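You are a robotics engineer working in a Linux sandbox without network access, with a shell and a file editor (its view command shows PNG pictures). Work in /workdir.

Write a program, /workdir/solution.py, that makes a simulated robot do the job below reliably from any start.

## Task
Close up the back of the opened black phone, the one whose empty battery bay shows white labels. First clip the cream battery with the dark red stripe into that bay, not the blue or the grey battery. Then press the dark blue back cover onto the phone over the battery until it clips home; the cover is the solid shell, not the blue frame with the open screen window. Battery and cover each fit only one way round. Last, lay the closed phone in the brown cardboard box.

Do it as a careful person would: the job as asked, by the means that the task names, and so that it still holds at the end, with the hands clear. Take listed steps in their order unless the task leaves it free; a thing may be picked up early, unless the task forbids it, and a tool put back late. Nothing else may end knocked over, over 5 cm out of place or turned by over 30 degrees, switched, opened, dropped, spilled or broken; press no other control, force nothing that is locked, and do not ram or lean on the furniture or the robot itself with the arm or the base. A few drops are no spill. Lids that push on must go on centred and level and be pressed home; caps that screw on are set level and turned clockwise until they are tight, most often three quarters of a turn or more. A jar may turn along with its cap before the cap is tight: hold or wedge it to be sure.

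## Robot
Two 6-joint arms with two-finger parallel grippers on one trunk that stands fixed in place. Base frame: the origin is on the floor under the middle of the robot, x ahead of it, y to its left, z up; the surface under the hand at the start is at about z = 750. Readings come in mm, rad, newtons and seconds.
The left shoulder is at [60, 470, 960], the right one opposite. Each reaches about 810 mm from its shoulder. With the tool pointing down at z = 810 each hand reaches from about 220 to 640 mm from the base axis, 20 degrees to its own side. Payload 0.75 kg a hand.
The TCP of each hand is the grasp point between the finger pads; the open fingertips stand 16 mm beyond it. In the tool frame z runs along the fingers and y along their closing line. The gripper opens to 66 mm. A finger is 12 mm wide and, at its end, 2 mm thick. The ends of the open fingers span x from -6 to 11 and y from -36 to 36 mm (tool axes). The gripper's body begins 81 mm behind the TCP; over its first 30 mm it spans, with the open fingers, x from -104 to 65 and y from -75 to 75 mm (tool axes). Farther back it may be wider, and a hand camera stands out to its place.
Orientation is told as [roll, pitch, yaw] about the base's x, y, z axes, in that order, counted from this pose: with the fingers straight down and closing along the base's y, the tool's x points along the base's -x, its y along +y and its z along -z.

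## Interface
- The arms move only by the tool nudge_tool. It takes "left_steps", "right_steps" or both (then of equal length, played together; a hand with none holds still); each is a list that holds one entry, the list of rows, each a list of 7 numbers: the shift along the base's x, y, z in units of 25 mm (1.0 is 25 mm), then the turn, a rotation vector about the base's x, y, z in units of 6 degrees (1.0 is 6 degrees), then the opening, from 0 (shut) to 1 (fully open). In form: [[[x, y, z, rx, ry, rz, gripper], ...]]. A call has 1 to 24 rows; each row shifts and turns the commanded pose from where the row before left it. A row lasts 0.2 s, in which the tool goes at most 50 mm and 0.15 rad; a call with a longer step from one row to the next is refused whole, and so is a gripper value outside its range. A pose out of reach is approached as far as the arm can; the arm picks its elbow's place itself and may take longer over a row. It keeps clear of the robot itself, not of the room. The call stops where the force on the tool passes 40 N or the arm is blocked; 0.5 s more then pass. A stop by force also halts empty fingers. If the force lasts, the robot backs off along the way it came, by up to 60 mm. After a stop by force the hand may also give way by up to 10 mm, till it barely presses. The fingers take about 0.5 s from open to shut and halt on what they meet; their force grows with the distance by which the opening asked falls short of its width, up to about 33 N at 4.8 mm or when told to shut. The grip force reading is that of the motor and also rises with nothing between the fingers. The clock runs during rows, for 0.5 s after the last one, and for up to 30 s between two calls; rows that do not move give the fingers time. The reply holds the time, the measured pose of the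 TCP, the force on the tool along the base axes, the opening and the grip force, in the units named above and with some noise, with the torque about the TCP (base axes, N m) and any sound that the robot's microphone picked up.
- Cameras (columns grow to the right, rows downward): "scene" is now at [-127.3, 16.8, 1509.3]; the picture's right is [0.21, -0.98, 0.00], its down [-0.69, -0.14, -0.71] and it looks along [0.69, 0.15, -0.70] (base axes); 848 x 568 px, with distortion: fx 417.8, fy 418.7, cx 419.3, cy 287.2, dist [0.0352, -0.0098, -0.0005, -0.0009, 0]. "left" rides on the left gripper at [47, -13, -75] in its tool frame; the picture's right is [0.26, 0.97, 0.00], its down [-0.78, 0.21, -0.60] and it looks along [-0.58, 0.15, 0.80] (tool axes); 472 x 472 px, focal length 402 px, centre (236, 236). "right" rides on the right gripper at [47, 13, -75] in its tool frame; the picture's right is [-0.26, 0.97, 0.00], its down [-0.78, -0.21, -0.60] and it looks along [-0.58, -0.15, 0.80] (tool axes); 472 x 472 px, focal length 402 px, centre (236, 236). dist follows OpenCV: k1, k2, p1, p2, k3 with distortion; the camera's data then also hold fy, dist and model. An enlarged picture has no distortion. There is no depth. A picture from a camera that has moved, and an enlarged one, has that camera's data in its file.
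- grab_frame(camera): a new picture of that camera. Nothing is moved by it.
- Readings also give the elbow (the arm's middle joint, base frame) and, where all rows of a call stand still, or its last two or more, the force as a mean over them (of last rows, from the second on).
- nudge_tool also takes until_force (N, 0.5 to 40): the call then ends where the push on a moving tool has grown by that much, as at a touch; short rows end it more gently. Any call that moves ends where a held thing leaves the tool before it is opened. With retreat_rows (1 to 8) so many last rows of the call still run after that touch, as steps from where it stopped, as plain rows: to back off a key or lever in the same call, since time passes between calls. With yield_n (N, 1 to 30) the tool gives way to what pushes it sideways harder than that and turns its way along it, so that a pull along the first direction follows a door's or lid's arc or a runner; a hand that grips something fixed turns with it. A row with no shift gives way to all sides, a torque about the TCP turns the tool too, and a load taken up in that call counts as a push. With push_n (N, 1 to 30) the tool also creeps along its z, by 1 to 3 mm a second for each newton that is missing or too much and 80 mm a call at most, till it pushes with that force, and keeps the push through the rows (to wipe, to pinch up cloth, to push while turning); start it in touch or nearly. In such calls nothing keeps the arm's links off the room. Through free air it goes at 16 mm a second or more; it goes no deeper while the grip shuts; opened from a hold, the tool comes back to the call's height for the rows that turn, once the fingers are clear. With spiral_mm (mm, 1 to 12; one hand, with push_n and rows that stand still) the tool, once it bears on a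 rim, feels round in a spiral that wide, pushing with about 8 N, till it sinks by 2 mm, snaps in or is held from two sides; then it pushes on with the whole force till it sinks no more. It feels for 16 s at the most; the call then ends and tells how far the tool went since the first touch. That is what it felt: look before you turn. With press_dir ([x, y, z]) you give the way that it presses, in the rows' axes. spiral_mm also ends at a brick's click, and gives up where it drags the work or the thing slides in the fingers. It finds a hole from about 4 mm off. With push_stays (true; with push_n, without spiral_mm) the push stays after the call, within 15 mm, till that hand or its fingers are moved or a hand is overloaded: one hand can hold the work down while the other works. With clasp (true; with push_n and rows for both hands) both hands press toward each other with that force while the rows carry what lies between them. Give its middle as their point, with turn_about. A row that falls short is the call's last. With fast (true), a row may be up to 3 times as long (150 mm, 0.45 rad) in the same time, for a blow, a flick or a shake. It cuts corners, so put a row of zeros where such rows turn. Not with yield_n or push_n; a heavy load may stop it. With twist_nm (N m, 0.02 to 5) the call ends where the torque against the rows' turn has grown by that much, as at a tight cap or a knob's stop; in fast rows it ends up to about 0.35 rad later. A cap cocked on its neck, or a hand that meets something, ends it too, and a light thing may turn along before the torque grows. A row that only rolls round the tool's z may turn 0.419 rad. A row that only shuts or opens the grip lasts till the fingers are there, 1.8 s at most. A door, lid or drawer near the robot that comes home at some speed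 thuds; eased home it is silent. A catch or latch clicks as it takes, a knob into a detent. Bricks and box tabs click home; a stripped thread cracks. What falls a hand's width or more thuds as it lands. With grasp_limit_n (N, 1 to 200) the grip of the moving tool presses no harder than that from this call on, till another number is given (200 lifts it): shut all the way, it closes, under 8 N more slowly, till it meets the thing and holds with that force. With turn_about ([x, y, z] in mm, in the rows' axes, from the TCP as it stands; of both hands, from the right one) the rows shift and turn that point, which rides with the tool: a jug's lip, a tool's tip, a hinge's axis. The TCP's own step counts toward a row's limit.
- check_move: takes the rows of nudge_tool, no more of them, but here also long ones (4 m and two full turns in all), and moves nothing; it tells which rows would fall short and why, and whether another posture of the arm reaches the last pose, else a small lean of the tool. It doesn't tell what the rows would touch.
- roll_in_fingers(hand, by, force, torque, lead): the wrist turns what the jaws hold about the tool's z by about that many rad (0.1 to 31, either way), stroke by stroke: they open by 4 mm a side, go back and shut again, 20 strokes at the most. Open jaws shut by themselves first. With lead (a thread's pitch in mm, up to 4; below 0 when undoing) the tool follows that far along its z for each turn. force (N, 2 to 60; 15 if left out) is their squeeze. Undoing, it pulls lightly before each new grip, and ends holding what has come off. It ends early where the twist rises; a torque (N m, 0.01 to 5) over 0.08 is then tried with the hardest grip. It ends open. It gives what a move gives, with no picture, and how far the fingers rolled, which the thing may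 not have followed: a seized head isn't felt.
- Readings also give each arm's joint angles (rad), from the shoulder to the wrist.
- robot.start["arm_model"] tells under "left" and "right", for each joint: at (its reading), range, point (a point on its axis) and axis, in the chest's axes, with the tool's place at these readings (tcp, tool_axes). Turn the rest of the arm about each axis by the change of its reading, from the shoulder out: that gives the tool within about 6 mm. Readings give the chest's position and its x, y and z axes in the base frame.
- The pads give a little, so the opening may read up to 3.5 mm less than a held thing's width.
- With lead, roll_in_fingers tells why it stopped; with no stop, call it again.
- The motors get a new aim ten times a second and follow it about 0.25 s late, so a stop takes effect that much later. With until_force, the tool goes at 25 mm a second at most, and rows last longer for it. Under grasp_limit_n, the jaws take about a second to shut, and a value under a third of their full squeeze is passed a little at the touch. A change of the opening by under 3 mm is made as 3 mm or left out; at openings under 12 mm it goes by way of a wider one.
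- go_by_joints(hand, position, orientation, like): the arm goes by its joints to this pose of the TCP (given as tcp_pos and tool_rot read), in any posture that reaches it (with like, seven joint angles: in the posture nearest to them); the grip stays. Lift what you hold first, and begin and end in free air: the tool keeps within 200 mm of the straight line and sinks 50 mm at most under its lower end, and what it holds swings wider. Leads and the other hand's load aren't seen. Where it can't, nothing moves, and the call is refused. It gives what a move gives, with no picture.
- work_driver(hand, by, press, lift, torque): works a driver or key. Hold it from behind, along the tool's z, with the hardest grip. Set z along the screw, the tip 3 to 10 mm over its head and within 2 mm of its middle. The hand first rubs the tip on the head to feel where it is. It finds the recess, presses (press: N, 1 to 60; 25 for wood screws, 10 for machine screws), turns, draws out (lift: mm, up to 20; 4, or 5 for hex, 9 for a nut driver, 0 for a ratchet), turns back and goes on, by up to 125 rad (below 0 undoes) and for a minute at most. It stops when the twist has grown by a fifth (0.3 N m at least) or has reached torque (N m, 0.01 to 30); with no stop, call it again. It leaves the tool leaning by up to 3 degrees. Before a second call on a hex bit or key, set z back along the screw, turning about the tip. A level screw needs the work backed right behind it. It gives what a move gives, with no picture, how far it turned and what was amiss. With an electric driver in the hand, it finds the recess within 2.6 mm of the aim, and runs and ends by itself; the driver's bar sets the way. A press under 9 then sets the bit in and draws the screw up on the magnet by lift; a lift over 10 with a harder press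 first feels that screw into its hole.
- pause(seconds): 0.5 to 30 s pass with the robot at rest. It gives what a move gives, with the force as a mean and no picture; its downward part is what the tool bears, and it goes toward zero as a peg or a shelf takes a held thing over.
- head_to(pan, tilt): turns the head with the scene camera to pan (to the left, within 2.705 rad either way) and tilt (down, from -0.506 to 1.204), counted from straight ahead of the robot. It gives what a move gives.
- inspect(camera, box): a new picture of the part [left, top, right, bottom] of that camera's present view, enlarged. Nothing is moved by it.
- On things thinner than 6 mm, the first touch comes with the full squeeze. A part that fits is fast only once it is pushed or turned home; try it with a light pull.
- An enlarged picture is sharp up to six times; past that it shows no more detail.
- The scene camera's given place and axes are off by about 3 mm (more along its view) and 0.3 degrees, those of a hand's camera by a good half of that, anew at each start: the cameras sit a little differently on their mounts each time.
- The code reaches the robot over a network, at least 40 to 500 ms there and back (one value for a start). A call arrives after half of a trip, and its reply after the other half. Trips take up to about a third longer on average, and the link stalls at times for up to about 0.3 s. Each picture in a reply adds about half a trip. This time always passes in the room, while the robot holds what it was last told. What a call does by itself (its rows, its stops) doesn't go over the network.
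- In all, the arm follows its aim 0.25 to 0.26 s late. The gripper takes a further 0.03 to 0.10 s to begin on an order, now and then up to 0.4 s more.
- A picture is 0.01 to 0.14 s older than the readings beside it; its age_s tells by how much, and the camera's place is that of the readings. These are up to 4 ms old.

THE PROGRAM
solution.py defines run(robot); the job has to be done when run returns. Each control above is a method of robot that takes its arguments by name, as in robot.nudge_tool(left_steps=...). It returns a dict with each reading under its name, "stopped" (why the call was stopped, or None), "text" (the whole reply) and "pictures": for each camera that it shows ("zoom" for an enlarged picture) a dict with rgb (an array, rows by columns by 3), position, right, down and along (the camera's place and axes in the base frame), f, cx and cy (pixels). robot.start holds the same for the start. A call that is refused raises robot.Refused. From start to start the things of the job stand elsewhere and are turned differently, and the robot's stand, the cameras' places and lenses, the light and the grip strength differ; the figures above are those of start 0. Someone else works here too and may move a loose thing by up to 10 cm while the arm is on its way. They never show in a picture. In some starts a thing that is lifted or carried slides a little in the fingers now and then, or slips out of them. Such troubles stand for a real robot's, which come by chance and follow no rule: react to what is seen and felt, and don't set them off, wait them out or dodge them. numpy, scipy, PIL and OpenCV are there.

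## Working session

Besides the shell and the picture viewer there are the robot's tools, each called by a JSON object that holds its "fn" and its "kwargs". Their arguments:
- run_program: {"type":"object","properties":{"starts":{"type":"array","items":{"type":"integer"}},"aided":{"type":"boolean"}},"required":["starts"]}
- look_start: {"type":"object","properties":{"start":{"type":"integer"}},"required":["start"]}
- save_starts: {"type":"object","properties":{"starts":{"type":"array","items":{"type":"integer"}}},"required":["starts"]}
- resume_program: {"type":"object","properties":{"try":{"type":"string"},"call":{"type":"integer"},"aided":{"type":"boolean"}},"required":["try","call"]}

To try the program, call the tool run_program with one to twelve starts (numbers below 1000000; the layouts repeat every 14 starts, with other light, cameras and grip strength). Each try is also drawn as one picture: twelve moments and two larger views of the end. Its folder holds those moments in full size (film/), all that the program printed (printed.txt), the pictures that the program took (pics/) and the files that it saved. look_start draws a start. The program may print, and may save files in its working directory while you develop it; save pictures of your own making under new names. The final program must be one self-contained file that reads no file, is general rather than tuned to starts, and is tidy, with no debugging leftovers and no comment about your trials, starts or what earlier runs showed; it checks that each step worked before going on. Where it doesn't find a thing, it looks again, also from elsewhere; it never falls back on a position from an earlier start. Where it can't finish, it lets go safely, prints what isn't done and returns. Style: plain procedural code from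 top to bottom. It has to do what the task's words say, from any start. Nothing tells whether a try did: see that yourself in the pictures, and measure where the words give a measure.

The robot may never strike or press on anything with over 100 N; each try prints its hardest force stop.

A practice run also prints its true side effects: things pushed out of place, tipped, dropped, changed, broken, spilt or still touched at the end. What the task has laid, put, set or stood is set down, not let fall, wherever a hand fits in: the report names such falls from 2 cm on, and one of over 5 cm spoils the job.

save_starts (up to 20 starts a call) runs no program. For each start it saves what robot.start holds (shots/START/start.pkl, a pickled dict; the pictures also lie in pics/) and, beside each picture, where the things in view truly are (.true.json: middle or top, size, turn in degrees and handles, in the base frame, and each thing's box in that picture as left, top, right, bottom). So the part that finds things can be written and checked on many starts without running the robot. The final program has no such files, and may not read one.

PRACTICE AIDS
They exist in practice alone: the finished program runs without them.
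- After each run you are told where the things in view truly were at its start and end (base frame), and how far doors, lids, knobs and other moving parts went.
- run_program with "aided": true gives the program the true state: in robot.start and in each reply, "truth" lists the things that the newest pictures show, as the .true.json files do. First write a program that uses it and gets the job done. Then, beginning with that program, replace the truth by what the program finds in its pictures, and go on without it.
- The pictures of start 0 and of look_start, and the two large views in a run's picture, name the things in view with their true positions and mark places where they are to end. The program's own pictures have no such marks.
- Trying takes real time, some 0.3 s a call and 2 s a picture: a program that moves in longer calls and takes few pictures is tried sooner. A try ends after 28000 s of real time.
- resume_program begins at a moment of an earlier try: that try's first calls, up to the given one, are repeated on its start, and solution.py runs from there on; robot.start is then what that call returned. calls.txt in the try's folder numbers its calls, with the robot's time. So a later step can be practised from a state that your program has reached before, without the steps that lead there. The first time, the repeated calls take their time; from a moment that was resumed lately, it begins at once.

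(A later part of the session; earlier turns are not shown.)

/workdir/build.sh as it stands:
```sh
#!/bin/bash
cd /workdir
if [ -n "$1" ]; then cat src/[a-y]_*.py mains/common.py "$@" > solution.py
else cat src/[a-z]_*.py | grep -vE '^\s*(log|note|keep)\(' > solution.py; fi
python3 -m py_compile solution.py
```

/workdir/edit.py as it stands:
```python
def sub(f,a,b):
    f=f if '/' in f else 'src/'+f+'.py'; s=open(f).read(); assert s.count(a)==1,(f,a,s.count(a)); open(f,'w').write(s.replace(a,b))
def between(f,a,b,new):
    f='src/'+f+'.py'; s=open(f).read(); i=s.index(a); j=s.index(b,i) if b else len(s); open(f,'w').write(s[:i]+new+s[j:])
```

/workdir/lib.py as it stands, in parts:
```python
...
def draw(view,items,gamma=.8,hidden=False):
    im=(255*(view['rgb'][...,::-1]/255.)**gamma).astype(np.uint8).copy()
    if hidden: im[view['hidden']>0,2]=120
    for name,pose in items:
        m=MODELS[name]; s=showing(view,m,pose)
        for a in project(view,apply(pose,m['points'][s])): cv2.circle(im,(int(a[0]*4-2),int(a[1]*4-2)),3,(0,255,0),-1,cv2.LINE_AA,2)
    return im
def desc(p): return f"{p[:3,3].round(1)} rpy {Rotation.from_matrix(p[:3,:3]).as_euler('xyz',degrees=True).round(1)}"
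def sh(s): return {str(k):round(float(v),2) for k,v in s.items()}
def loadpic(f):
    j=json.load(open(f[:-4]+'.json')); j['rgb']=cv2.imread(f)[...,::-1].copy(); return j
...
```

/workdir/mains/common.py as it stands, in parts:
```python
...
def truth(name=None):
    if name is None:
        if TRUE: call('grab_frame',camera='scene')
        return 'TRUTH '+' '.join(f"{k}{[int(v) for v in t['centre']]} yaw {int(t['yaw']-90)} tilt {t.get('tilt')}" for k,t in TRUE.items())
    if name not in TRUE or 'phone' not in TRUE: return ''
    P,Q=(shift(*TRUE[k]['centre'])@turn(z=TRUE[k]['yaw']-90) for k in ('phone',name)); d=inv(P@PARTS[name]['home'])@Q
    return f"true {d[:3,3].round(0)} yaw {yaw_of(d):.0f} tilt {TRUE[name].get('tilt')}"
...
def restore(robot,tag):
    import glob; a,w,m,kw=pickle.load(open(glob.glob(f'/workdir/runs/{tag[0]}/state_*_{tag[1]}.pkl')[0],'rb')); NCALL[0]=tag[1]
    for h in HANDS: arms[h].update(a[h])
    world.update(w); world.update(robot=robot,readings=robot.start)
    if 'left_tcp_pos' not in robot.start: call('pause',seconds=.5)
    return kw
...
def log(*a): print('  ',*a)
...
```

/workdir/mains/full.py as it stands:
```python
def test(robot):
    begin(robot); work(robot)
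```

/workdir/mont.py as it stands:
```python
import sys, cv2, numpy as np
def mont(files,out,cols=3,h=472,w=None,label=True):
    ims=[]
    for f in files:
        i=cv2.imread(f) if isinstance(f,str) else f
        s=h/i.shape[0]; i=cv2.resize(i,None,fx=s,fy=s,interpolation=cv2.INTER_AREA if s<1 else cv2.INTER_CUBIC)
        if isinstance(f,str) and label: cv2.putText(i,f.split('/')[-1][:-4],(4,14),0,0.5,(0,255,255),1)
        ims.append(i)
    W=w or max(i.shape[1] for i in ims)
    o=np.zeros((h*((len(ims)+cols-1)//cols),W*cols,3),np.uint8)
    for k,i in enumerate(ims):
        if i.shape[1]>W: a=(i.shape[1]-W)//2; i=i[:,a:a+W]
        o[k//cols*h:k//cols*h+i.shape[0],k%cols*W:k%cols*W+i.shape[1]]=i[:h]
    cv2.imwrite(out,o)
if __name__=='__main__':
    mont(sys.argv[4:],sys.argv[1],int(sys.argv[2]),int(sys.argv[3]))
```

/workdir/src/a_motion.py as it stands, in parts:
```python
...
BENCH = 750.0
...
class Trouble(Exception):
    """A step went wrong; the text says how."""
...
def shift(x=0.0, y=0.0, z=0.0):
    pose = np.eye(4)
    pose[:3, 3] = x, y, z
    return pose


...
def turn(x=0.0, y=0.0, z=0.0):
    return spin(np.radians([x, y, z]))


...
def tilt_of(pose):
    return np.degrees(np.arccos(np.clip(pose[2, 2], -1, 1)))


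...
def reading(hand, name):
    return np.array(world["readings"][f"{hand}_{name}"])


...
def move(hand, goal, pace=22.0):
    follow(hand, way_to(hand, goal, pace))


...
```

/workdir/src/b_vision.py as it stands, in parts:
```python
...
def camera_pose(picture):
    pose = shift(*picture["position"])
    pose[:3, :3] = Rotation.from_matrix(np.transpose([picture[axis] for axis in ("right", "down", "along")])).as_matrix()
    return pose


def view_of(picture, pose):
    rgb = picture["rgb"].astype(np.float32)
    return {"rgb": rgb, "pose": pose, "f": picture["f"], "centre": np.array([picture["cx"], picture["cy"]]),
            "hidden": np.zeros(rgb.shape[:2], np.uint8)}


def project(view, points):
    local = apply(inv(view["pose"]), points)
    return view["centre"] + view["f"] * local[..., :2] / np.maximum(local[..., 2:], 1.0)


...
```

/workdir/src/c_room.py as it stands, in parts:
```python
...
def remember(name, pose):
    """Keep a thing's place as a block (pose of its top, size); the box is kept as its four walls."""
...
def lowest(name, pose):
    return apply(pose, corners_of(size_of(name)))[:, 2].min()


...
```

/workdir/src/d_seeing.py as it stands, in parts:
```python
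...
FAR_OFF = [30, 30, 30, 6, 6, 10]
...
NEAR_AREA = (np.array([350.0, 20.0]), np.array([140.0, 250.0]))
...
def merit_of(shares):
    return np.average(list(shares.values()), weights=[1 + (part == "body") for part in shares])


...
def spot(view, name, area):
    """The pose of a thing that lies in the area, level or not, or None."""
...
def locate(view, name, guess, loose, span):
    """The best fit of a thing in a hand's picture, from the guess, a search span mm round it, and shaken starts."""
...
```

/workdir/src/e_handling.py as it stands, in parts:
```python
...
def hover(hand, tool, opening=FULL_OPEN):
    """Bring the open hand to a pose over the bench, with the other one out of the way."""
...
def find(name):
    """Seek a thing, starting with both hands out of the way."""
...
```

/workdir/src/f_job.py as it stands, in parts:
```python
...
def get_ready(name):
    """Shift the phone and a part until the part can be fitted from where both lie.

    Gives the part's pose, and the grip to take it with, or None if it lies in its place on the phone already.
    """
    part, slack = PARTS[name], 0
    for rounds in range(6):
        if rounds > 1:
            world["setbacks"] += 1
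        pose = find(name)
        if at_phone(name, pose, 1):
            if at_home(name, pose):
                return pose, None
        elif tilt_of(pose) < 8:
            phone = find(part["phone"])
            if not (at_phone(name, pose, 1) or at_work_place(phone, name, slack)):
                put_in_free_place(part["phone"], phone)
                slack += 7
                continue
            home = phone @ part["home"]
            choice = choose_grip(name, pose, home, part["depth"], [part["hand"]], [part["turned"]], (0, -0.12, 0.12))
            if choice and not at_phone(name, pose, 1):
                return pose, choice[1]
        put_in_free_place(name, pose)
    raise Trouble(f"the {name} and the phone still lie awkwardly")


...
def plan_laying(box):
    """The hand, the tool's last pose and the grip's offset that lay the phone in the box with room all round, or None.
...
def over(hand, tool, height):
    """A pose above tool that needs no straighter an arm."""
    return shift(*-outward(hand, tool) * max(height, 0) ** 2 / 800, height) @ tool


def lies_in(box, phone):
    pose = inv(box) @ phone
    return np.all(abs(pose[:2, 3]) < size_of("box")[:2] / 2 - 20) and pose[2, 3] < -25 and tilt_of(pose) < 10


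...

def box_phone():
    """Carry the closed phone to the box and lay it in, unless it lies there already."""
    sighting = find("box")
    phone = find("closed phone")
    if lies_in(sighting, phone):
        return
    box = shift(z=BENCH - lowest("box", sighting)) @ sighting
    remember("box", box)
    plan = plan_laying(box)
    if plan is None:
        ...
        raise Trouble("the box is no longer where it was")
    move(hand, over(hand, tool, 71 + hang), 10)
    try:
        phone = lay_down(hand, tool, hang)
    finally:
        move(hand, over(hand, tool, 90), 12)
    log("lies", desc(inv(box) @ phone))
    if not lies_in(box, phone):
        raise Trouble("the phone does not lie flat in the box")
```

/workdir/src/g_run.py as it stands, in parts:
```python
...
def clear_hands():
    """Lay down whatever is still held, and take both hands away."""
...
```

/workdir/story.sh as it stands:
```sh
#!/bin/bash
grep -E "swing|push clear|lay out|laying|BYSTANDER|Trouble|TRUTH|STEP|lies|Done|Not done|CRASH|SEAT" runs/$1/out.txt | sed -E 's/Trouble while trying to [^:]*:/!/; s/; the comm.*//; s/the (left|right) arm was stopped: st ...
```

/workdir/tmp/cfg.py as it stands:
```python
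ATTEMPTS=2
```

```bash
cd /workdir && cat > t_awk.py <<'E'
from lib import *
def note(*a,**k): pass
d='runs/071_start117/pics/'
fs=sorted(glob.glob(d+'*.png'))
def V(f): p=loadpic(f); return view_of(p,camera_pose(p))
ph=spot(V(d+'157_zoom.png'),'phone',NEAR_AREA)
for i,f in enumerate(fs):
    n=f.split('/')[-1]
    if n[:3] in('157','189','219','256','301','337'):
        g=spot(V(f),'battery',NEAR_AREA); p,s=locate(V(fs[i+1]),'battery',g,FAR_OFF,25); print(n,fs[i+1].split('/')[-1],desc(p),round(tilt_of(p),1),sh(s),V(fs[i+1])['pose'][:3,3])
    if 14<int(n[:3])<75 and 'right' in n:
        g=ph if int(n[:3])>46 else spot(V(d+'014_zoom.png'),'phone',NEAR_AREA)
        p,s=locate(V(f),'phone',g,FAR_OFF,25)
        if merit_of(s)>.8: print('   phone',n,desc(p),V(f)['pose'][:3,3])
E
python3 t_awk.py 2>&1 | grep -v "^    \["
```

```text
   phone 021_right.png [357.8  -4.3 761.5] rpy [ -1.   -1.1 -30.1] [410.2 -76.8 902.4]
   phone 025_right.png [358.   -2.5 762.7] rpy [ -1.1  -1.  -30. ] [390.1 -41.2 868.4]
   phone 027_right.png [358.3  -2.4 762.7] rpy [ -1.  -1. -30.] [387.2 -34.7 856.9]
   phone 029_right.png [358.5  -2.3 762.8] rpy [ -1.  -1. -30.] [388.8 -30.4 848.6]
   phone 033_right.png [358.5  -0.2 779.1] rpy [ -0.8  -1.  -30. ] [388.4 -28.9 864.8]
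   phone 053_right.png [278.1 -32.6 762.1] rpy [ -0.7   0.  -88.2] [283.2 -96.1 912. ]
   phone 055_right.png [278.5 -32.6 762. ] rpy [ -0.5   0.1 -88.2] [280.7 -85.1 897.1]
   phone 058_right.png [278.3 -32.3 762.1] rpy [ -0.5   0.1 -88.2] [279.5 -81.  882.2]
   phone 060_right.png [278.5 -32.6 762.1] rpy [ -0.5   0.1 -88.2] [281.7 -77.4 875.4]
157_zoom.png 162_right.png [ 261.9 -214.8  758. ] rpy [  1.7  -1.4 -58.1] 2.2 {'stripe': 1.0, 'body': 0.62, 'cap': 1.0} [ 193.9 -275.2  915.4]
189_zoom.png 193_right.png [ 269.3 -207.8  744. ] rpy [ 10.2  -5.4 -61.2] 11.5 {'stripe': 0.97, 'body': 0.71, 'cap': 1.0} [ 197.1 -276.5  916.6]
219_zoom.png 224_right.png [ 263.6 -214.2  757.2] rpy [  1.9  -0.6 -58.1] 2.0 {'stripe': 0.91, 'body': 0.62, 'cap': 0.59} [ 197.  -276.2  915.3]
256_zoom.png 261_right.png [ 269.9 -213.   748.5] rpy [  8.6   0.6 -57.6] 8.6 {'stripe': 0.98, 'body': 0.81, 'cap': 0.18} [ 190.5 -237.9  916. ]
301_zoom.png 306_right.png [ 262.4 -213.7  757.8] rpy [  1.6  -1.3 -58.7] 2.0 {'stripe': 1.0, 'body': 0.64, 'cap': 1.0} [ 193.7 -275.2  915.6]
337_zoom.png 341_right.png [ 264.4 -214.1  757.7] rpy [  1.6  -1.3 -58.5] 2.1 {'stripe': 1.0, 'body': 0.62, 'cap': 1.0} [ 219.3 -304.8  913. ]
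```

```bash
cd /workdir && cat > t_awk.py <<'E'
from lib import *
def note(*a,**k): pass
d='runs/071_start117/pics/'
def V(f): p=loadpic(d+f); return view_of(p,camera_pose(p))
ims=[]
for a,b in (('157','162'),('189','193'),('256','261')):
    g=spot(V(a+'_zoom.png'),'battery',NEAR_AREA); v=V(b+'_right.png'); p,s=locate(v,'battery',g,FAR_OFF,25)
    c=project(v,p[:3,3]).astype(int); im=draw(v,[('battery',p)],1.0); raw=v['rgb'][...,::-1].astype(np.uint8)
    ims.append(np.vstack([cv2.resize(i[max(0,c[1]-90):c[1]+90,max(0,c[0]-90):c[0]+90],(450,450),interpolation=cv2.INTER_CUBIC) for i in (raw,im)]))
cv2.imwrite('tmp/m.png',np.hstack(ims))
E
python3 t_awk.py
```

```text
    [ 265.2 -221.3  761.3] rpy [ -0.4  -1.7 -60.8] {'stripe': 1.0, 'cap': 1.0, 'body': 0.97}
    [ 268.3 -222.1  760.9] rpy [ -0.4  -1.7 -61.5] {'stripe': 1.0, 'cap': 1.0, 'body': 0.97}
    [ 266.9 -220.6  761.2] rpy [ -0.5  -1.6 -61.3] {'stripe': 1.0, 'cap': 1.0, 'body': 0.97}
```

View /workdir/tmp/m.png

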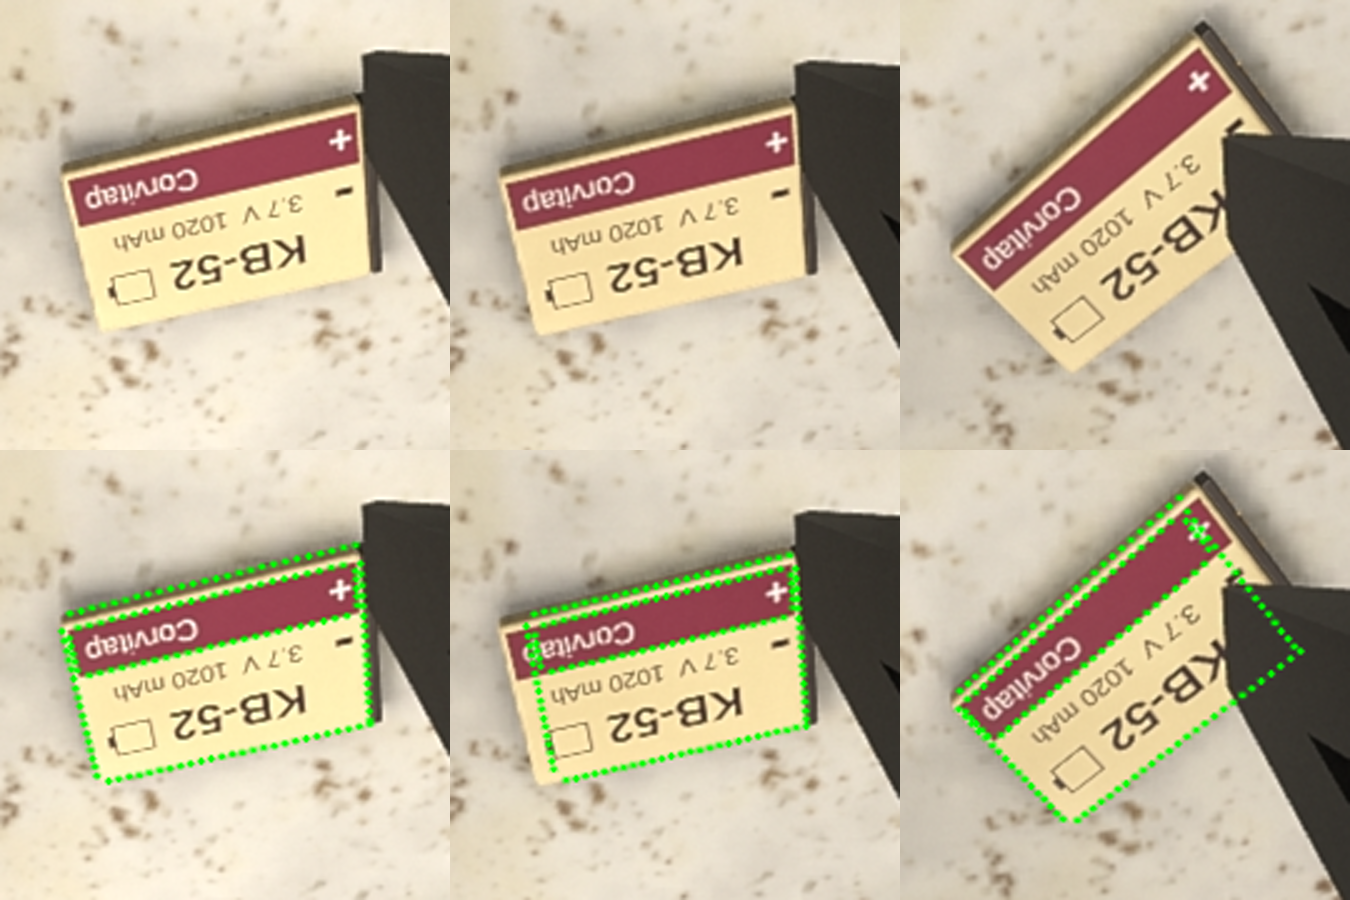

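```bash
cd /workdir && cat > /tmp/e.py <<'E'
from edit import *
sub('f_job','''        elif tilt_of(pose) < 8:
            phone = find''','''        elif tilt_of(pose) < 8 + 4 * rounds:
            phone = find''')
E
PYTHONPATH=. python3 /tmp/e.py; ./build.sh && python3 lint.py; python3 mock.py 3 11 2>&1 | tail -5; echo "ATTEMPTS=8" > tmp/cfg.py; ./build.sh mains/full.py tmp/cfg.py
```

```text
unused top: ['run']
long lines []
functions 144
3  171 elbow 0.87 lay out phone right [270 -30 760 -90] [-3.2 0. 10.4] | !! Done.
11  172 elbow 0.78 lay out phone right [280 -30 760 -90] [-3.2 0. 10.4] | !! Done.
```

{"fn": "run_program", "kwargs": {"starts": [11,25,67,109,123,117,88,83], "aided": true}}

```text
start 11: the program ran to its end; ended at 409 s after 265 calls; force stops 0; side effects: none; picture: runs/077_start11/film.png
truly, at the start (base frame, mm): opened keypad phone middle [358.0, -21.0, 756.0], turned 92.0 degrees; box for repaired phones top [593.0, -57.0, 758.0], turned -21.0 degrees; phone back cover middle [400.0, 100.0, 781.0], turned 90.0 degrees; solder wire spool middle [416.0, 100.0, 763.0], turned 90.0 degrees; cream phone battery middle [400.0, -150.0, 788.0], turned 90.0 degrees; small transformer middle [404.0, -151.0, 767.0], turned 90.0 degrees; hot air station flex middle [513.0, 67.0, 758.0]; grey phone battery middle [545.0, 150.0, 753.0], turned 172.0 degrees; hot air heat knob middle [469.0, -302.0, 808.0], turned to -0.0 degrees (shut -120.0, open 120.0); hot air station plug middle [510.0, 300.0, 783.0], turned 90.0 degrees; hot air switch middle [474.0, -345.0, 807.0], turned to 12.0 degrees (shut 12.0, open -12.0); blue phone battery middle [605.0, 125.0, 753.0], turned -160.0 degrees; hot air station middle [545.0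, -316.0, 817.0], turned -90.0 degrees; box for repaired phones middle [594.0, -57.0, 785.0], turned -21.0 degrees; hot air handpiece middle [584.0, -238.0, 795.0], turned -180.0 degrees; green flux lid middle [330.0, 430.0, 771.0], turned 90.0 degrees
truly, at the end (base frame, mm): opened keypad phone middle [577.0, -52.0, 764.0], turned -22.0 degrees; box for repaired phones top [590.0, -56.0, 758.0], turned -21.0 degrees; green flux lid middle [330.0, 430.0, 771.0], turned 90.0 degrees; flux jar middle [330.0, 430.0, 762.0], turned 90.0 degrees; hot air heat knob middle [469.0, -302.0, 808.0], turned to -0.0 degrees (shut -120.0, open 120.0); hot air switch middle [474.0, -345.0, 807.0], turned to 12.0 degrees (shut 12.0, open -12.0); small transformer middle [404.0, -150.0, 767.0], turned 90.0 degrees; hot air station plug middle [510.0, 300.0, 783.0], turned 90.0 degrees; parts tray middle [330.0, 550.0, 759.0], turned 90.0 degrees; charging hub plug middle [510.0, 397.0, 783.0], turned 90.0 degrees; hot air station middle [545.0, -316.0, 817.0], turned -90.0 degrees; solder wire spool middle [416.0, 100.0, 763.0], turned 90.0 degrees; black phone charger middle [510.0, 494.0, 792.0], turned 90.0 degrees; hot air handpiece middle [584.0, -238.0, 795.0], turned -180.0 degrees; grey phone battery middle [545.0, 150.0, 753.0], turned 172.0 degrees; hot air cradle middle [593.0, -238.0, 780.0], turned 90.0 degrees
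truly, parts that move: hot air heat knob turns from -120 (shut) to 120 (open) degrees: -0 at the start, -0 to -0 on the way, -0 at the end; hot air switch turns from 12 (shut) to -12 (open) degrees: 12 at the start, 12 to 12 on the way, 12 at the end

start 25: the program ran to its end; ended at 377 s after 211 calls; force stops 0; side effects: none; picture: runs/077_start25/film.png
truly, at the start (base frame, mm): opened keypad phone middle [358.0, -21.0, 756.0], turned 92.0 degrees; box for repaired phones top [593.0, -57.0, 758.0], turned -21.0 degrees; hot air heat knob middle [469.0, -302.0, 808.0], turned to -0.0 degrees (shut -120.0, open 120.0); hot air switch middle [474.0, -345.0, 807.0], turned to 12.0 degrees (shut 12.0, open -12.0); hot air station middle [545.0, -316.0, 817.0], turned -90.0 degrees; cream phone battery middle [400.0, -150.0, 788.0], turned 90.0 degrees; phone back cover middle [400.0, 100.0, 781.0], turned 90.0 degrees; small transformer middle [404.0, -151.0, 767.0], turned 90.0 degrees; solder wire spool middle [416.0, 100.0, 763.0], turned 90.0 degrees; hot air handpiece middle [584.0, -238.0, 795.0], turned -180.0 degrees; hot air cradle middle [593.0, -238.0, 780.0], turned 90.0 degrees; hot air station flex middle [513.0, 67.0, 758.0]; hot air station plug middle [510.0, 300.0, 783.0], turned 90.0 degrees; grey phone battery middle [545.0, 150.0, 753.0], turned 172.0 degrees; box for repaired phones middle [594.0, -57.0, 785.0], turned -21.0 degrees; blue phone battery middle [605.0, 125.0, 753.0], turned -160.0 degrees
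truly, at the end (base frame, mm): opened keypad phone middle [571.0, -55.0, 763.0], turned -20.0 degrees; box for repaired phones top [592.0, -58.0, 756.0], turned -22.0 degrees; green flux lid middle [330.0, 430.0, 771.0], turned 90.0 degrees; flux jar middle [330.0, 430.0, 762.0], turned 90.0 degrees; hot air heat knob middle [469.0, -302.0, 808.0], turned to -0.0 degrees (shut -120.0, open 120.0); hot air switch middle [474.0, -345.0, 807.0], turned to 12.0 degrees (shut 12.0, open -12.0); small transformer middle [405.0, -150.0, 767.0], turned 90.0 degrees; hot air station plug middle [510.0, 300.0, 783.0], turned 90.0 degrees; parts tray middle [330.0, 550.0, 759.0], turned 90.0 degrees; charging hub plug middle [510.0, 397.0, 783.0], turned 90.0 degrees; hot air station middle [545.0, -316.0, 817.0], turned -90.0 degrees; solder wire spool middle [416.0, 100.0, 763.0], turned 90.0 degrees; hot air handpiece middle [584.0, -238.0, 795.0], turned -180.0 degrees; grey phone battery middle [545.0, 150.0, 753.0], turned 172.0 degrees; hot air cradle middle [593.0, -238.0, 780.0], turned 90.0 degrees; hot air station flex middle [515.0, 61.0, 761.0]
truly, parts that move: hot air heat knob turns from -120 (shut) to 120 (open) degrees: -0 at the start, -0 to -0 on the way, -0 at the end; hot air switch turns from 12 (shut) to -12 (open) degrees: 12 at the start, 12 to 12 on the way, 12 at the end

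start 67: the program ran to its end; ended at 536 s after 310 calls; force stops 0; side effects: none; picture: runs/077_start67/film.png
truly, at the start (base frame, mm): opened keypad phone middle [358.0, -21.0, 756.0], turned 92.0 degrees; box for repaired phones top [593.0, -57.0, 758.0], turned -21.0 degrees; phone back cover middle [400.0, 100.0, 781.0], turned 90.0 degrees; solder wire spool middle [416.0, 100.0, 763.0], turned 90.0 degrees; hot air station flex middle [513.0, 67.0, 758.0]; grey phone battery middle [545.0, 150.0, 753.0], turned 172.0 degrees; hot air station plug middle [510.0, 300.0, 783.0], turned 90.0 degrees; blue phone battery middle [605.0, 125.0, 753.0], turned -160.0 degrees; charging hub plug middle [510.0, 397.0, 783.0], turned 90.0 degrees; cream phone battery middle [400.0, -150.0, 788.0], turned 90.0 degrees; box for repaired phones middle [594.0, -57.0, 785.0], turned -21.0 degrees; small transformer middle [404.0, -151.0, 767.0], turned 90.0 degrees; green flux lid middle [330.0, 430.0, 771.0], turned 90.0 degrees; flux jar middle [330.0, 430.0, 762.0], turned 90.0 degrees; cream socket adaptor middle [739.0, 183.0, 841.0], turned 80.0 degrees; hot air heat knob middle [469.0, -302.0, 808.0], turned to -0.0 degrees (shut -120.0, open 120.0)
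truly, at the end (base frame, mm): opened keypad phone middle [574.0, -56.0, 772.0], turned -21.0 degrees; box for repaired phones top [590.0, -54.0, 767.0], turned -22.0 degrees; green flux lid middle [330.0, 430.0, 771.0], turned 90.0 degrees; flux jar middle [330.0, 430.0, 762.0], turned 90.0 degrees; hot air heat knob middle [469.0, -302.0, 808.0], turned to -0.0 degrees (shut -120.0, open 120.0); hot air switch middle [474.0, -345.0, 807.0], turned to 12.0 degrees (shut 12.0, open -12.0); small transformer middle [405.0, -150.0, 767.0], turned 90.0 degrees; parts tray middle [330.0, 550.0, 759.0], turned 90.0 degrees; hot air station plug middle [510.0, 300.0, 783.0], turned 90.0 degrees; charging hub plug middle [510.0, 397.0, 783.0], turned 90.0 degrees; solder wire spool middle [406.0, 107.0, 763.0], turned 79.0 degrees; hot air station middle [545.0, -316.0, 817.0], turned -90.0 degrees; black phone charger middle [510.0, 494.0, 792.0], turned 90.0 degrees; hot air handpiece middle [584.0, -238.0, 795.0], turned -180.0 degrees; grey phone battery middle [545.0, 150.0, 753.0], turned 172.0 degrees; hot air cradle middle [593.0, -238.0, 780.0], turned 90.0 degrees
truly, parts that move: hot air heat knob turns from -120 (shut) to 120 (open) degrees: -0 at the start, -0 to -0 on the way, -0 at the end; hot air switch turns from 12 (shut) to -12 (open) degrees: 12 at the start, 12 to 12 on the way, 12 at the end

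start 109: the program ran to its end; ended at 497 s after 276 calls; force stops 0; side effects: none; picture: runs/077_start109/film.png
truly, at the start (base frame, mm): opened keypad phone middle [358.0, -21.0, 756.0], turned 92.0 degrees; box for repaired phones top [593.0, -57.0, 758.0], turned -21.0 degrees; cream phone battery middle [400.0, -150.0, 788.0], turned 90.0 degrees; small transformer middle [404.0, -151.0, 767.0], turned 90.0 degrees; phone back cover middle [400.0, 100.0, 781.0], turned 90.0 degrees; solder wire spool middle [416.0, 100.0, 763.0], turned 90.0 degrees; hot air heat knob middle [469.0, -302.0, 808.0], turned to -0.0 degrees (shut -120.0, open 120.0); hot air switch middle [474.0, -345.0, 807.0], turned to 12.0 degrees (shut 12.0, open -12.0); hot air station middle [545.0, -316.0, 817.0], turned -90.0 degrees; hot air station flex middle [513.0, 67.0, 758.0]; hot air station plug middle [510.0, 300.0, 783.0], turned 90.0 degrees; grey phone battery middle [545.0, 150.0, 753.0], turned 172.0 degrees; hot air handpiece middle [584.0, -238.0, 795.0], turned -180.0 degrees; box for repaired phones middle [594.0, -57.0, 785.0], turned -21.0 degrees; hot air cradle middle [593.0, -238.0, 780.0], turned 90.0 degrees; blue phone battery middle [605.0, 125.0, 753.0], turned -160.0 degrees
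truly, at the end (base frame, mm): opened keypad phone middle [576.0, -55.0, 764.0], turned -21.0 degrees; box for repaired phones top [596.0, -56.0, 758.0], turned -21.0 degrees; green flux lid middle [330.0, 430.0, 771.0], turned 90.0 degrees; flux jar middle [330.0, 430.0, 762.0], turned 90.0 degrees; hot air heat knob middle [469.0, -302.0, 808.0], turned to -0.0 degrees (shut -120.0, open 120.0); hot air switch middle [474.0, -345.0, 807.0], turned to 12.0 degrees (shut 12.0, open -12.0); small transformer middle [404.0, -150.0, 767.0], turned 90.0 degrees; hot air station plug middle [510.0, 300.0, 783.0], turned 90.0 degrees; parts tray middle [330.0, 550.0, 759.0], turned 90.0 degrees; charging hub plug middle [510.0, 397.0, 783.0], turned 90.0 degrees; hot air station middle [545.0, -316.0, 817.0], turned -90.0 degrees; solder wire spool middle [416.0, 100.0, 763.0], turned 90.0 degrees; hot air handpiece middle [584.0, -238.0, 795.0], turned -180.0 degrees; grey phone battery middle [545.0, 150.0, 753.0], turned 172.0 degrees; hot air cradle middle [593.0, -238.0, 780.0], turned 90.0 degrees; hot air station flex middle [517.0, 62.0, 761.0]
truly, parts that move: hot air heat knob turns from -120 (shut) to 120 (open) degrees: -0 at the start, -0 to -0 on the way, -0 at the end; hot air switch turns from 12 (shut) to -12 (open) degrees: 12 at the start, 12 to 12 on the way, 12 at the end

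start 123: the program ran to its end; ended at 472 s after 284 calls; force stops 0; side effects: none; picture: runs/077_start123/film.png
truly, at the start (base frame, mm): opened keypad phone middle [358.0, -21.0, 756.0], turned 92.0 degrees; box for repaired phones top [593.0, -57.0, 758.0], turned -21.0 degrees; phone back cover middle [400.0, 100.0, 781.0], turned 90.0 degrees; solder wire spool middle [416.0, 100.0, 763.0], turned 90.0 degrees; hot air station flex middle [513.0, 67.0, 758.0]; grey phone battery middle [545.0, 150.0, 753.0], turned 172.0 degrees; hot air station plug middle [510.0, 300.0, 783.0], turned 90.0 degrees; blue phone battery middle [605.0, 125.0, 753.0], turned -160.0 degrees; cream phone battery middle [400.0, -150.0, 788.0], turned 90.0 degrees; small transformer middle [404.0, -151.0, 767.0], turned 90.0 degrees; box for repaired phones middle [594.0, -57.0, 785.0], turned -21.0 degrees; charging hub plug middle [510.0, 397.0, 783.0], turned 90.0 degrees; hot air heat knob middle [469.0, -302.0, 808.0], turned to -0.0 degrees (shut -120.0, open 120.0); green flux lid middle [330.0, 430.0, 771.0], turned 90.0 degrees; hot air switch middle [474.0, -345.0, 807.0], turned to 12.0 degrees (shut 12.0, open -12.0); flux jar middle [330.0, 430.0, 762.0], turned 90.0 degrees
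truly, at the end (base frame, mm): opened keypad phone middle [580.0, -57.0, 771.0], turned -23.0 degrees; box for repaired phones top [587.0, -54.0, 765.0], turned -23.0 degrees; green flux lid middle [330.0, 430.0, 771.0], turned 90.0 degrees; flux jar middle [330.0, 430.0, 762.0], turned 90.0 degrees; hot air heat knob middle [469.0, -302.0, 808.0], turned to -0.0 degrees (shut -120.0, open 120.0); hot air switch middle [474.0, -345.0, 807.0], turned to 12.0 degrees (shut 12.0, open -12.0); small transformer middle [405.0, -150.0, 767.0], turned 90.0 degrees; hot air station plug middle [510.0, 300.0, 783.0], turned 90.0 degrees; parts tray middle [330.0, 550.0, 759.0], turned 90.0 degrees; charging hub plug middle [510.0, 397.0, 783.0], turned 90.0 degrees; hot air station middle [545.0, -316.0, 817.0], turned -90.0 degrees; solder wire spool middle [416.0, 100.0, 763.0], turned 90.0 degrees; hot air handpiece middle [584.0, -238.0, 795.0], turned -180.0 degrees; grey phone battery middle [545.0, 150.0, 753.0], turned 172.0 degrees; soldering station plug middle [510.0, 591.0, 783.0], turned 90.0 degrees; hot air cradle middle [593.0, -238.0, 780.0], turned 90.0 degrees
truly, parts that move: hot air heat knob turns from -120 (shut) to 120 (open) degrees: -0 at the start, -0 to -0 on the way, -0 at the end; hot air switch turns from 12 (shut) to -12 (open) degrees: 12 at the start, 12 to 12 on the way, 12 at the end

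start 117: the program ran to its end; ended at 326 s after 207 calls; force stops 0; side effects: none; picture: runs/077_start117/film.png
truly, at the start (base frame, mm): opened keypad phone middle [358.0, -4.0, 756.0], turned 58.0 degrees; box for repaired phones top [532.0, -66.0, 752.0], turned 85.0 degrees; hot air heat knob middle [419.0, -302.0, 808.0], turned to -0.0 degrees (shut -120.0, open 120.0); hot air station middle [495.0, -316.0, 817.0], turned -90.0 degrees; hot air switch middle [424.0, -345.0, 807.0], turned to 12.0 degrees (shut 12.0, open -12.0); phone back cover middle [350.0, 100.0, 781.0], turned 90.0 degrees; cream phone battery middle [350.0, -150.0, 788.0], turned 90.0 degrees; solder wire spool middle [366.0, 100.0, 763.0], turned 90.0 degrees; hot air handpiece middle [534.0, -238.0, 795.0], turned -180.0 degrees; small transformer middle [354.0, -151.0, 767.0], turned 90.0 degrees; hot air cradle middle [543.0, -238.0, 780.0], turned 90.0 degrees; hot air station flex middle [463.0, 68.0, 757.0]; grey phone battery middle [495.0, 150.0, 753.0], turned 172.0 degrees; hot air station plug middle [460.0, 300.0, 783.0], turned 90.0 degrees; box for repaired phones middle [532.0, -66.0, 780.0], turned 85.0 degrees; blue phone battery middle [555.0, 125.0, 753.0], turned -160.0 degrees
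truly, at the end (base frame, mm): opened keypad phone middle [536.0, -93.0, 759.0], turned 81.0 degrees; box for repaired phones top [532.0, -66.0, 752.0], turned 85.0 degrees; green flux lid middle [280.0, 430.0, 771.0], turned 90.0 degrees; flux jar middle [280.0, 430.0, 762.0], turned 90.0 degrees; hot air heat knob middle [419.0, -302.0, 808.0], turned to -0.0 degrees (shut -120.0, open 120.0); hot air switch middle [424.0, -345.0, 807.0], turned to 12.0 degrees (shut 12.0, open -12.0); hot air station plug middle [460.0, 300.0, 783.0], turned 90.0 degrees; charging hub plug middle [460.0, 397.0, 783.0], turned 90.0 degrees; small transformer middle [354.0, -150.0, 767.0], turned 90.0 degrees; hot air station middle [495.0, -316.0, 817.0], turned -90.0 degrees; parts tray middle [280.0, 550.0, 759.0], turned 90.0 degrees; black phone charger middle [460.0, 494.0, 792.0], turned 90.0 degrees; solder wire spool middle [366.0, 100.0, 763.0], turned 90.0 degrees; hot air handpiece middle [534.0, -238.0, 795.0], turned -180.0 degrees; grey phone battery middle [495.0, 150.0, 753.0], turned 172.0 degrees; hot air cradle middle [543.0, -238.0, 780.0], turned 90.0 degrees
truly, parts that move: hot air heat knob turns from -120 (shut) to 120 (open) degrees: -0 at the start, -0 to -0 on the way, -0 at the end; hot air switch turns from 12 (shut) to -12 (open) degrees: 12 at the start, 12 to 12 on the way, 12 at the end

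start 88: the program ran to its end; ended at 346 s after 201 calls; force stops 0; side effects: none; picture: runs/077_start88/film.png
truly, at the start (base frame, mm): opened keypad phone middle [313.0, 2.0, 756.0], turned 72.0 degrees; box for repaired phones top [520.0, -27.0, 758.0], turned 76.0 degrees; phone back cover middle [350.0, 150.0, 781.0], turned 90.0 degrees; cream phone battery middle [350.0, -100.0, 788.0], turned 90.0 degrees; solder wire spool middle [365.0, 150.0, 763.0], turned 90.0 degrees; small transformer middle [355.0, -100.0, 767.0], turned 90.0 degrees; hot air station plug middle [460.0, 350.0, 783.0], turned 90.0 degrees; hot air heat knob middle [419.0, -252.0, 808.0], turned to -0.0 degrees (shut -120.0, open 120.0); hot air station flex middle [462.0, 117.0, 758.0]; grey phone battery middle [495.0, 200.0, 753.0], turned 172.0 degrees; hot air switch middle [424.0, -295.0, 807.0], turned to 12.0 degrees (shut 12.0, open -12.0); hot air station middle [495.0, -266.0, 817.0], turned -90.0 degrees; blue phone battery middle [555.0, 175.0, 753.0], turned -160.0 degrees; box for repaired phones middle [522.0, -28.0, 785.0], turned 76.0 degrees; hot air handpiece middle [534.0, -188.0, 795.0], turned -180.0 degrees; charging hub plug middle [460.0, 447.0, 783.0], turned 90.0 degrees
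truly, at the end (base frame, mm): opened keypad phone middle [515.0, -53.0, 762.0], turned 77.0 degrees; box for repaired phones top [521.0, -25.0, 756.0], turned 76.0 degrees; hot air switch middle [424.0, -295.0, 807.0], turned to 12.0 degrees (shut 12.0, open -12.0); green flux lid middle [280.0, 480.0, 771.0], turned 90.0 degrees; hot air heat knob middle [419.0, -252.0, 808.0], turned to -0.0 degrees (shut -120.0, open 120.0); flux jar middle [280.0, 480.0, 762.0], turned 90.0 degrees; hot air station plug middle [460.0, 350.0, 783.0], turned 90.0 degrees; solder wire spool middle [365.0, 150.0, 763.0], turned 90.0 degrees; charging hub plug middle [460.0, 447.0, 783.0], turned 90.0 degrees; hot air station middle [495.0, -266.0, 817.0], turned -90.0 degrees; small transformer middle [355.0, -100.0, 767.0], turned 90.0 degrees; parts tray middle [280.0, 600.0, 759.0], turned 90.0 degrees; grey phone battery middle [495.0, 200.0, 753.0], turned 172.0 degrees; hot air station flex middle [463.0, 117.0, 759.0]; hot air handpiece middle [534.0, -188.0, 795.0], turned -180.0 degrees; hot air cradle middle [543.0, -188.0, 780.0], turned 90.0 degrees
truly, parts that move: hot air heat knob turns from -120 (shut) to 120 (open) degrees: -0 at the start, -0 to -0 on the way, -0 at the end; hot air switch turns from 12 (shut) to -12 (open) degrees: 12 at the start, 12 to 12 on the way, 12 at the end

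start 83: the program ran to its end; ended at 832 s after 402 calls; force stops 0; side effects: none; picture: runs/077_start83/film.png
truly, at the start (base frame, mm): opened keypad phone middle [330.0, 14.0, 756.0], turned 89.0 degrees; box for repaired phones top [505.0, 11.0, 757.0], turned -87.0 degrees; cream phone battery middle [350.0, -50.0, 788.0], turned 90.0 degrees; small transformer middle [354.0, -51.0, 767.0], turned 90.0 degrees; phone back cover middle [350.0, 200.0, 781.0], turned 90.0 degrees; hot air heat knob middle [419.0, -202.0, 808.0], turned to -0.0 degrees (shut -120.0, open 120.0); solder wire spool middle [366.0, 200.0, 763.0], turned 90.0 degrees; hot air station plug middle [460.0, 400.0, 783.0], turned 90.0 degrees; hot air switch middle [424.0, -245.0, 807.0], turned to 12.0 degrees (shut 12.0, open -12.0); hot air station middle [495.0, -216.0, 817.0], turned -90.0 degrees; hot air station flex middle [465.0, 167.0, 760.0]; grey phone battery middle [495.0, 250.0, 753.0], turned 172.0 degrees; box for repaired phones middle [506.0, 11.0, 785.0], turned -87.0 degrees; hot air handpiece middle [534.0, -138.0, 795.0], turned -180.0 degrees; blue phone battery middle [555.0, 225.0, 753.0], turned -160.0 degrees; hot air cradle middle [543.0, -138.0, 780.0], turned 90.0 degrees
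truly, at the end (base frame, mm): opened keypad phone middle [505.0, 24.0, 762.0], turned -85.0 degrees; box for repaired phones top [502.0, 11.0, 757.0], turned -85.0 degrees; hot air switch middle [424.0, -245.0, 807.0], turned to 12.0 degrees (shut 12.0, open -12.0); solder wire spool middle [366.0, 200.0, 763.0], turned 90.0 degrees; hot air heat knob middle [419.0, -202.0, 808.0], turned to -0.0 degrees (shut -120.0, open 120.0); green flux lid middle [280.0, 530.0, 771.0], turned 90.0 degrees; hot air station plug middle [460.0, 400.0, 783.0], turned 90.0 degrees; flux jar middle [280.0, 530.0, 762.0], turned 90.0 degrees; hot air station middle [495.0, -216.0, 817.0], turned -90.0 degrees; charging hub plug middle [460.0, 497.0, 783.0], turned 90.0 degrees; grey phone battery middle [495.0, 250.0, 753.0], turned 172.0 degrees; hot air station flex middle [464.0, 166.0, 760.0]; small transformer middle [354.0, -51.0, 767.0], turned 90.0 degrees; black phone charger middle [460.0, 594.0, 792.0], turned 90.0 degrees; parts tray middle [280.0, 650.0, 759.0], turned 90.0 degrees; blue phone battery middle [555.0, 225.0, 753.0], turned -160.0 degrees
truly, parts that move: hot air heat knob turns from -120 (shut) to 120 (open) degrees: -0 at the start, -0 to -0 on the way, -0 at the end; hot air switch turns from 12 (shut) to -12 (open) degrees: 12 at the start, 12 to 12 on the way, 12 at the end
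```

```bash
cd /workdir && for s in 11 25 67 109 123 117 88 83; do echo "== $s"; grep -E "Trouble|BYSTANDER|Done|Not done|CRASH" runs/077_start$s/out.txt | cut -c1-170; echo "   $(grep ' down ' runs/077_start$s/out.txt | sed -E 's/ *down (-?[0-9]+) slope ([0-9.]+) \[[^]]* ([-0-9.]+) *\] .*/\1\/\2:\3/' | tr '\n' ' ')"; done
```

```text
== 11
Trouble while trying to clip the battery into the phone: the right arm was stopped: stopped in row 21 (right hand): the held thing left the tool; the commanded pose is no
   BYSTANDER box for repaired phones # 259 [594. -57. 785. -21.] -> [590. -57. 785. -21.]
Done.
   38/34.4:3.9 31/33.5:3.5 24/34.3:3.7 17/34.6:5.9 10/34.9:6.6 3/23.6:9.7 -4/7.9:8.2 -11/2.9:7.7 
== 25
   BYSTANDER box for repaired phones # 195 [594. -57. 785. -21.] -> [590. -56. 784. -21.]
   BYSTANDER box for repaired phones # 205 [590. -56. 784. -21.] -> [593. -57. 783. -22.]
Done.
   37/33.6:3.2 30/35.3:4.2 23/35.0:4.8 16/36.3:6.2 9/29.1:7.7 2/13.7:8. -5/10.8:8.6 -12/1.1:9.1 
== 67
Trouble while trying to clip the battery into the phone: the right arm was stopped: stopped in row 16 (right hand): the held thing left the tool; the commanded pose is no
Trouble while trying to press the back cover home: the left arm was stopped: stopped in row 8 (left hand): the held thing left the tool; the commanded pose is now the mea
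   BYSTANDER solder wire spool # 188 [416. 100. 763.  90.] -> [406. 107. 763.  79.]
   BYSTANDER box for repaired phones # 289 [594. -57. 785. -21.] -> [590. -55. 783. -20.]
   BYSTANDER box for repaired phones # 293 [590. -55. 783. -20.] -> [590. -58. 789. -21.]
   BYSTANDER box for repaired phones # 297 [590. -58. 789. -21.] -> [591. -56. 786. -21.]
   BYSTANDER box for repaired phones # 299 [591. -56. 786. -21.] -> [593. -55. 783. -21.]
   BYSTANDER box for repaired phones # 300 [593. -55. 783. -21.] -> [588. -58. 794. -22.]
Trouble while trying to lay the phone in the box: the phone does not lie flat in the box
Done.
   38/33.1:3.3 31/32.8:3.7 24/30.1:4.4 17/34.0:6.3 10/28.8:7.4 3/8.9:7.9 -4/5.9:8.7 -11/1.9:7.2 
== 109
Trouble while trying to clip the battery into the phone: the battery did not clip in
   BYSTANDER box for repaired phones # 258 [594. -57. 785. -21.] -> [592. -58. 788. -22.]
   BYSTANDER box for repaired phones # 260 [592. -58. 788. -22.] -> [593. -56. 784. -21.]
   BYSTANDER box for repaired phones # 263 [593. -56. 784. -21.] -> [594. -59. 791. -22.]
   BYSTANDER box for repaired phones # 265 [594. -59. 791. -22.] -> [595. -58. 788. -21.]
   BYSTANDER box for repaired phones # 267 [595. -58. 788. -21.] -> [594. -56. 783. -21.]
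Done.
   37/33.0:1.2 30/34.9:4.2 23/35.0:2.8 16/33.9:7.2 9/22.1:6.4 2/10.1:6.7 -5/5.6:7.1 -12/0.3:8.1 
== 123
Trouble while trying to press the back cover home: the left arm was stopped: stopped in row 15 (left hand): the held thing left the tool; the commanded pose is now the me
Trouble while trying to lay the phone in the box: the right arm was stopped: stopped in row 4 (right hand): the held thing left the tool; the commanded pose is now the me
   BYSTANDER box for repaired phones # 264 [594. -57. 785. -21.] -> [588. -54. 784. -20.]
   BYSTANDER box for repaired phones # 272 [588. -54. 784. -20.] -> [590. -56. 787. -21.]
   BYSTANDER box for repaired phones # 274 [590. -56. 787. -21.] -> [590. -55. 783. -21.]
   BYSTANDER box for repaired phones # 275 [590. -55. 783. -21.] -> [585. -58. 792. -23.]
Trouble while trying to lay the phone in the box: the phone does not lie flat in the box
Done.
   41/37.8:4. 34/38.3:4.4 27/38.5:3.1 20/38.0:6.1 13/36.4:7. 6/27.1:8.3 -1/12.1:7.8 -8/3.9:8. 
== 117
Done.
   27/21.7:3.1 20/22.4:3.9 13/19.9:6.6 6/8.8:6.9 -1/1.2:10.1 
== 88
   BYSTANDER box for repaired phones # 192 [522. -28. 785.  76.] -> [521. -25. 783.  76.]
Done.
   33/25.2:4.5 26/25.1:4.7 19/19.9:8.3 12/5.0:7.1 5/1.7:8.1 
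== 83
Trouble while trying to clip the battery into the phone: the right arm was stopped: stopped in row 4 (right hand): the held thing left the tool; the commanded pose is now
Trouble while trying to clip the battery into the phone: the right arm was stopped: stopped in row 8 (right hand): the held thing left the tool; the commanded pose is now
Trouble while trying to lay the phone in the box: the left arm was stopped: stopped in row 6 (left hand): the held thing left the tool; the commanded pose is now the meas
Trouble while trying to lay the phone in the box: the left arm was stopped: stopped in row 14 (left hand): the held thing left the tool; the commanded pose is now the mea
Trouble while trying to lay the phone in the box: the closed phone lay awkwardly for the left hand
Trouble while trying to lay the phone in the box: the left arm was stopped: stopped in row 4 (left hand): the held thing left the tool; the commanded pose is now the meas
   BYSTANDER box for repaired phones # 387 [506.  11. 785. -87.] -> [503.  12. 785. -87.]
Done.
   34/27.3:2.1 27/26.8:4.1 20/25.6:4.1 13/22.2:5.6 6/13.1:7.3 -1/1.0:7.7 
```

```bash
cd /workdir && cat > /tmp/e.py <<'E'
from edit import *
sub('f_job','''def box_phone():
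''','''def settle_box(hand, tool, sighting):
    """If the box stands more tipped than it did when empty, press it down again by the phone in it."""
    for _ in range(3):
        if tilt_of(find("box")) < tilt_of(sighting) + 3.5:
            return
        hover(hand, over(hand, tool, 100), 20)
        for height in (60, *range(25, -25, -7)):
            move(hand, over(hand, tool, height), 5)
            log("settle", height, reading(hand, "contact_force"))
            if reading(hand, "contact_force")[2] > 14:
                break
        move(hand, over(hand, tool, 90), 12)


def box_phone():
''')
sub('f_job','''        raise Trouble("the phone does not lie flat in the box")
''','''        raise Trouble("the phone does not lie flat in the box")
    settle_box(hand, tool, sighting)
''')
sub('f_job','''pose[2, 3] < -25 and tilt_of(pose) < 10''','''pose[2, 3] < -25 and tilt_of(pose) < 16''')
E
PYTHONPATH=. python3 /tmp/e.py; ls runs/077_start67/state* runs/077_start123/state*; grep -E "lies|laying" runs/077_start{67,123}/out.txt | cut -c1-200
cat > mains/box4.py <<'E'
def test(robot):
    restore(robot,TAG)
    sighting=shift(595.9,-57.7,817.8)@turn(z=158.5)@turn(y=-2.8)
    box=shift(z=BENCH-lowest('box',sighting))@sighting; remember('box',box)
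    hand,tool,offset=plan_laying(box); print(hand,desc(tool))
    settle_box(hand,tool,sighting); clear_hands(); print(truth())
E
```

```text
runs/077_start123/state_battery_tucked_77.pkl
runs/077_start123/state_cover_tucked_199.pkl
runs/077_start123/state_step0_11.pkl
runs/077_start123/state_step1_90.pkl
runs/077_start123/state_step2_215.pkl
runs/077_start123/state_step3_284.pkl
runs/077_start123/state_trouble_121.pkl
runs/077_start123/state_trouble_233.pkl
runs/077_start123/state_trouble_278.pkl
runs/077_start67/state_battery_tucked_129.pkl
runs/077_start67/state_cover_tucked_241.pkl
runs/077_start67/state_step0_11.pkl
runs/077_start67/state_step1_142.pkl
runs/077_start67/state_step2_258.pkl
runs/077_start67/state_step3_310.pkl
runs/077_start67/state_trouble_173.pkl
runs/077_start67/state_trouble_304.pkl
runs/077_start67/state_trouble_31.pkl
runs/077_start67/out.txt:   laying right [ 15.9   3.6 -39.1] rpy [ 3.7 34.2 92. ] 0 [0.553, 1.068, 0.845, 0.524, 0.869, 2.144]
runs/077_start67/out.txt:   lies [ 15.9   7.1 -41.2] rpy [ 5.  10.2 89.9]
runs/077_start123/out.txt:   laying right [-16.   -3.9 -32.3] rpy [  3.5  37.1 -88.6] 0 [0.537, 1.078, 0.825, 0.579, 0.855, 2.106]
runs/077_start123/out.txt:   laying right [ 16.    3.9 -32.3] rpy [ 3.5 37.1 91.4] 0 [0.539, 1.061, 0.865, 0.591, 0.814, 2.077]
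runs/077_start123/out.txt:   lies [ 19.   10.3 -41.8] rpy [ 4.4  9.1 89. ]
```

```bash
cd /workdir && echo "TAG=('077_start67',304)" > tmp/cfg.py; ./build.sh mains/box4.py tmp/cfg.py
```

```text
(no output)
```

{"fn": "resume_program", "kwargs": {"try": "077_start67", "call": 304, "aided": true}}

```text
start 67: the program ran to its end; ended at 587 s after 23 calls; force stops 0; side effects: none; picture: runs/078_start67/film.png
truly, at the start (base frame, mm): opened keypad phone middle [358.0, -21.0, 756.0], turned 92.0 degrees; box for repaired phones top [593.0, -57.0, 758.0], turned -21.0 degrees; phone back cover middle [400.0, 100.0, 781.0], turned 90.0 degrees; solder wire spool middle [416.0, 100.0, 763.0], turned 90.0 degrees; hot air station flex middle [513.0, 67.0, 758.0]; grey phone battery middle [545.0, 150.0, 753.0], turned 172.0 degrees; hot air station plug middle [510.0, 300.0, 783.0], turned 90.0 degrees; blue phone battery middle [605.0, 125.0, 753.0], turned -160.0 degrees; charging hub plug middle [510.0, 397.0, 783.0], turned 90.0 degrees; cream phone battery middle [400.0, -150.0, 788.0], turned 90.0 degrees; box for repaired phones middle [594.0, -57.0, 785.0], turned -21.0 degrees; small transformer middle [404.0, -151.0, 767.0], turned 90.0 degrees; green flux lid middle [330.0, 430.0, 771.0], turned 90.0 degrees; flux jar middle [330.0, 430.0, 762.0], turned 90.0 degrees; cream socket adaptor middle [739.0, 183.0, 841.0], turned 80.0 degrees; hot air heat knob middle [469.0, -302.0, 808.0], turned to -0.0 degrees (shut -120.0, open 120.0)
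truly, at the end (base frame, mm): opened keypad phone middle [570.0, -63.0, 759.0], turned -23.0 degrees; box for repaired phones top [587.0, -58.0, 752.0], turned -23.0 degrees; green flux lid middle [330.0, 430.0, 771.0], turned 90.0 degrees; flux jar middle [330.0, 430.0, 762.0], turned 90.0 degrees; hot air heat knob middle [469.0, -302.0, 808.0], turned to -0.0 degrees (shut -120.0, open 120.0); hot air switch middle [474.0, -345.0, 807.0], turned to 12.0 degrees (shut 12.0, open -12.0); small transformer middle [405.0, -150.0, 767.0], turned 90.0 degrees; parts tray middle [330.0, 550.0, 759.0], turned 90.0 degrees; hot air station plug middle [510.0, 300.0, 783.0], turned 90.0 degrees; charging hub plug middle [510.0, 397.0, 783.0], turned 90.0 degrees; hot air station middle [545.0, -316.0, 817.0], turned -90.0 degrees; solder wire spool middle [406.0, 107.0, 763.0], turned 79.0 degrees; black phone charger middle [510.0, 494.0, 792.0], turned 90.0 degrees; hot air handpiece middle [584.0, -238.0, 795.0], turned -180.0 degrees; grey phone battery middle [545.0, 150.0, 753.0], turned 172.0 degrees; hot air cradle middle [593.0, -238.0, 780.0], turned 90.0 degrees
truly, parts that move: hot air heat knob turns from -120 (shut) to 120 (open) degrees: -0 at the start, -0 to -0 on the way, -0 at the end; hot air switch turns from 12 (shut) to -12 (open) degrees: 12 at the start, 12 to 12 on the way, 12 at the end
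```

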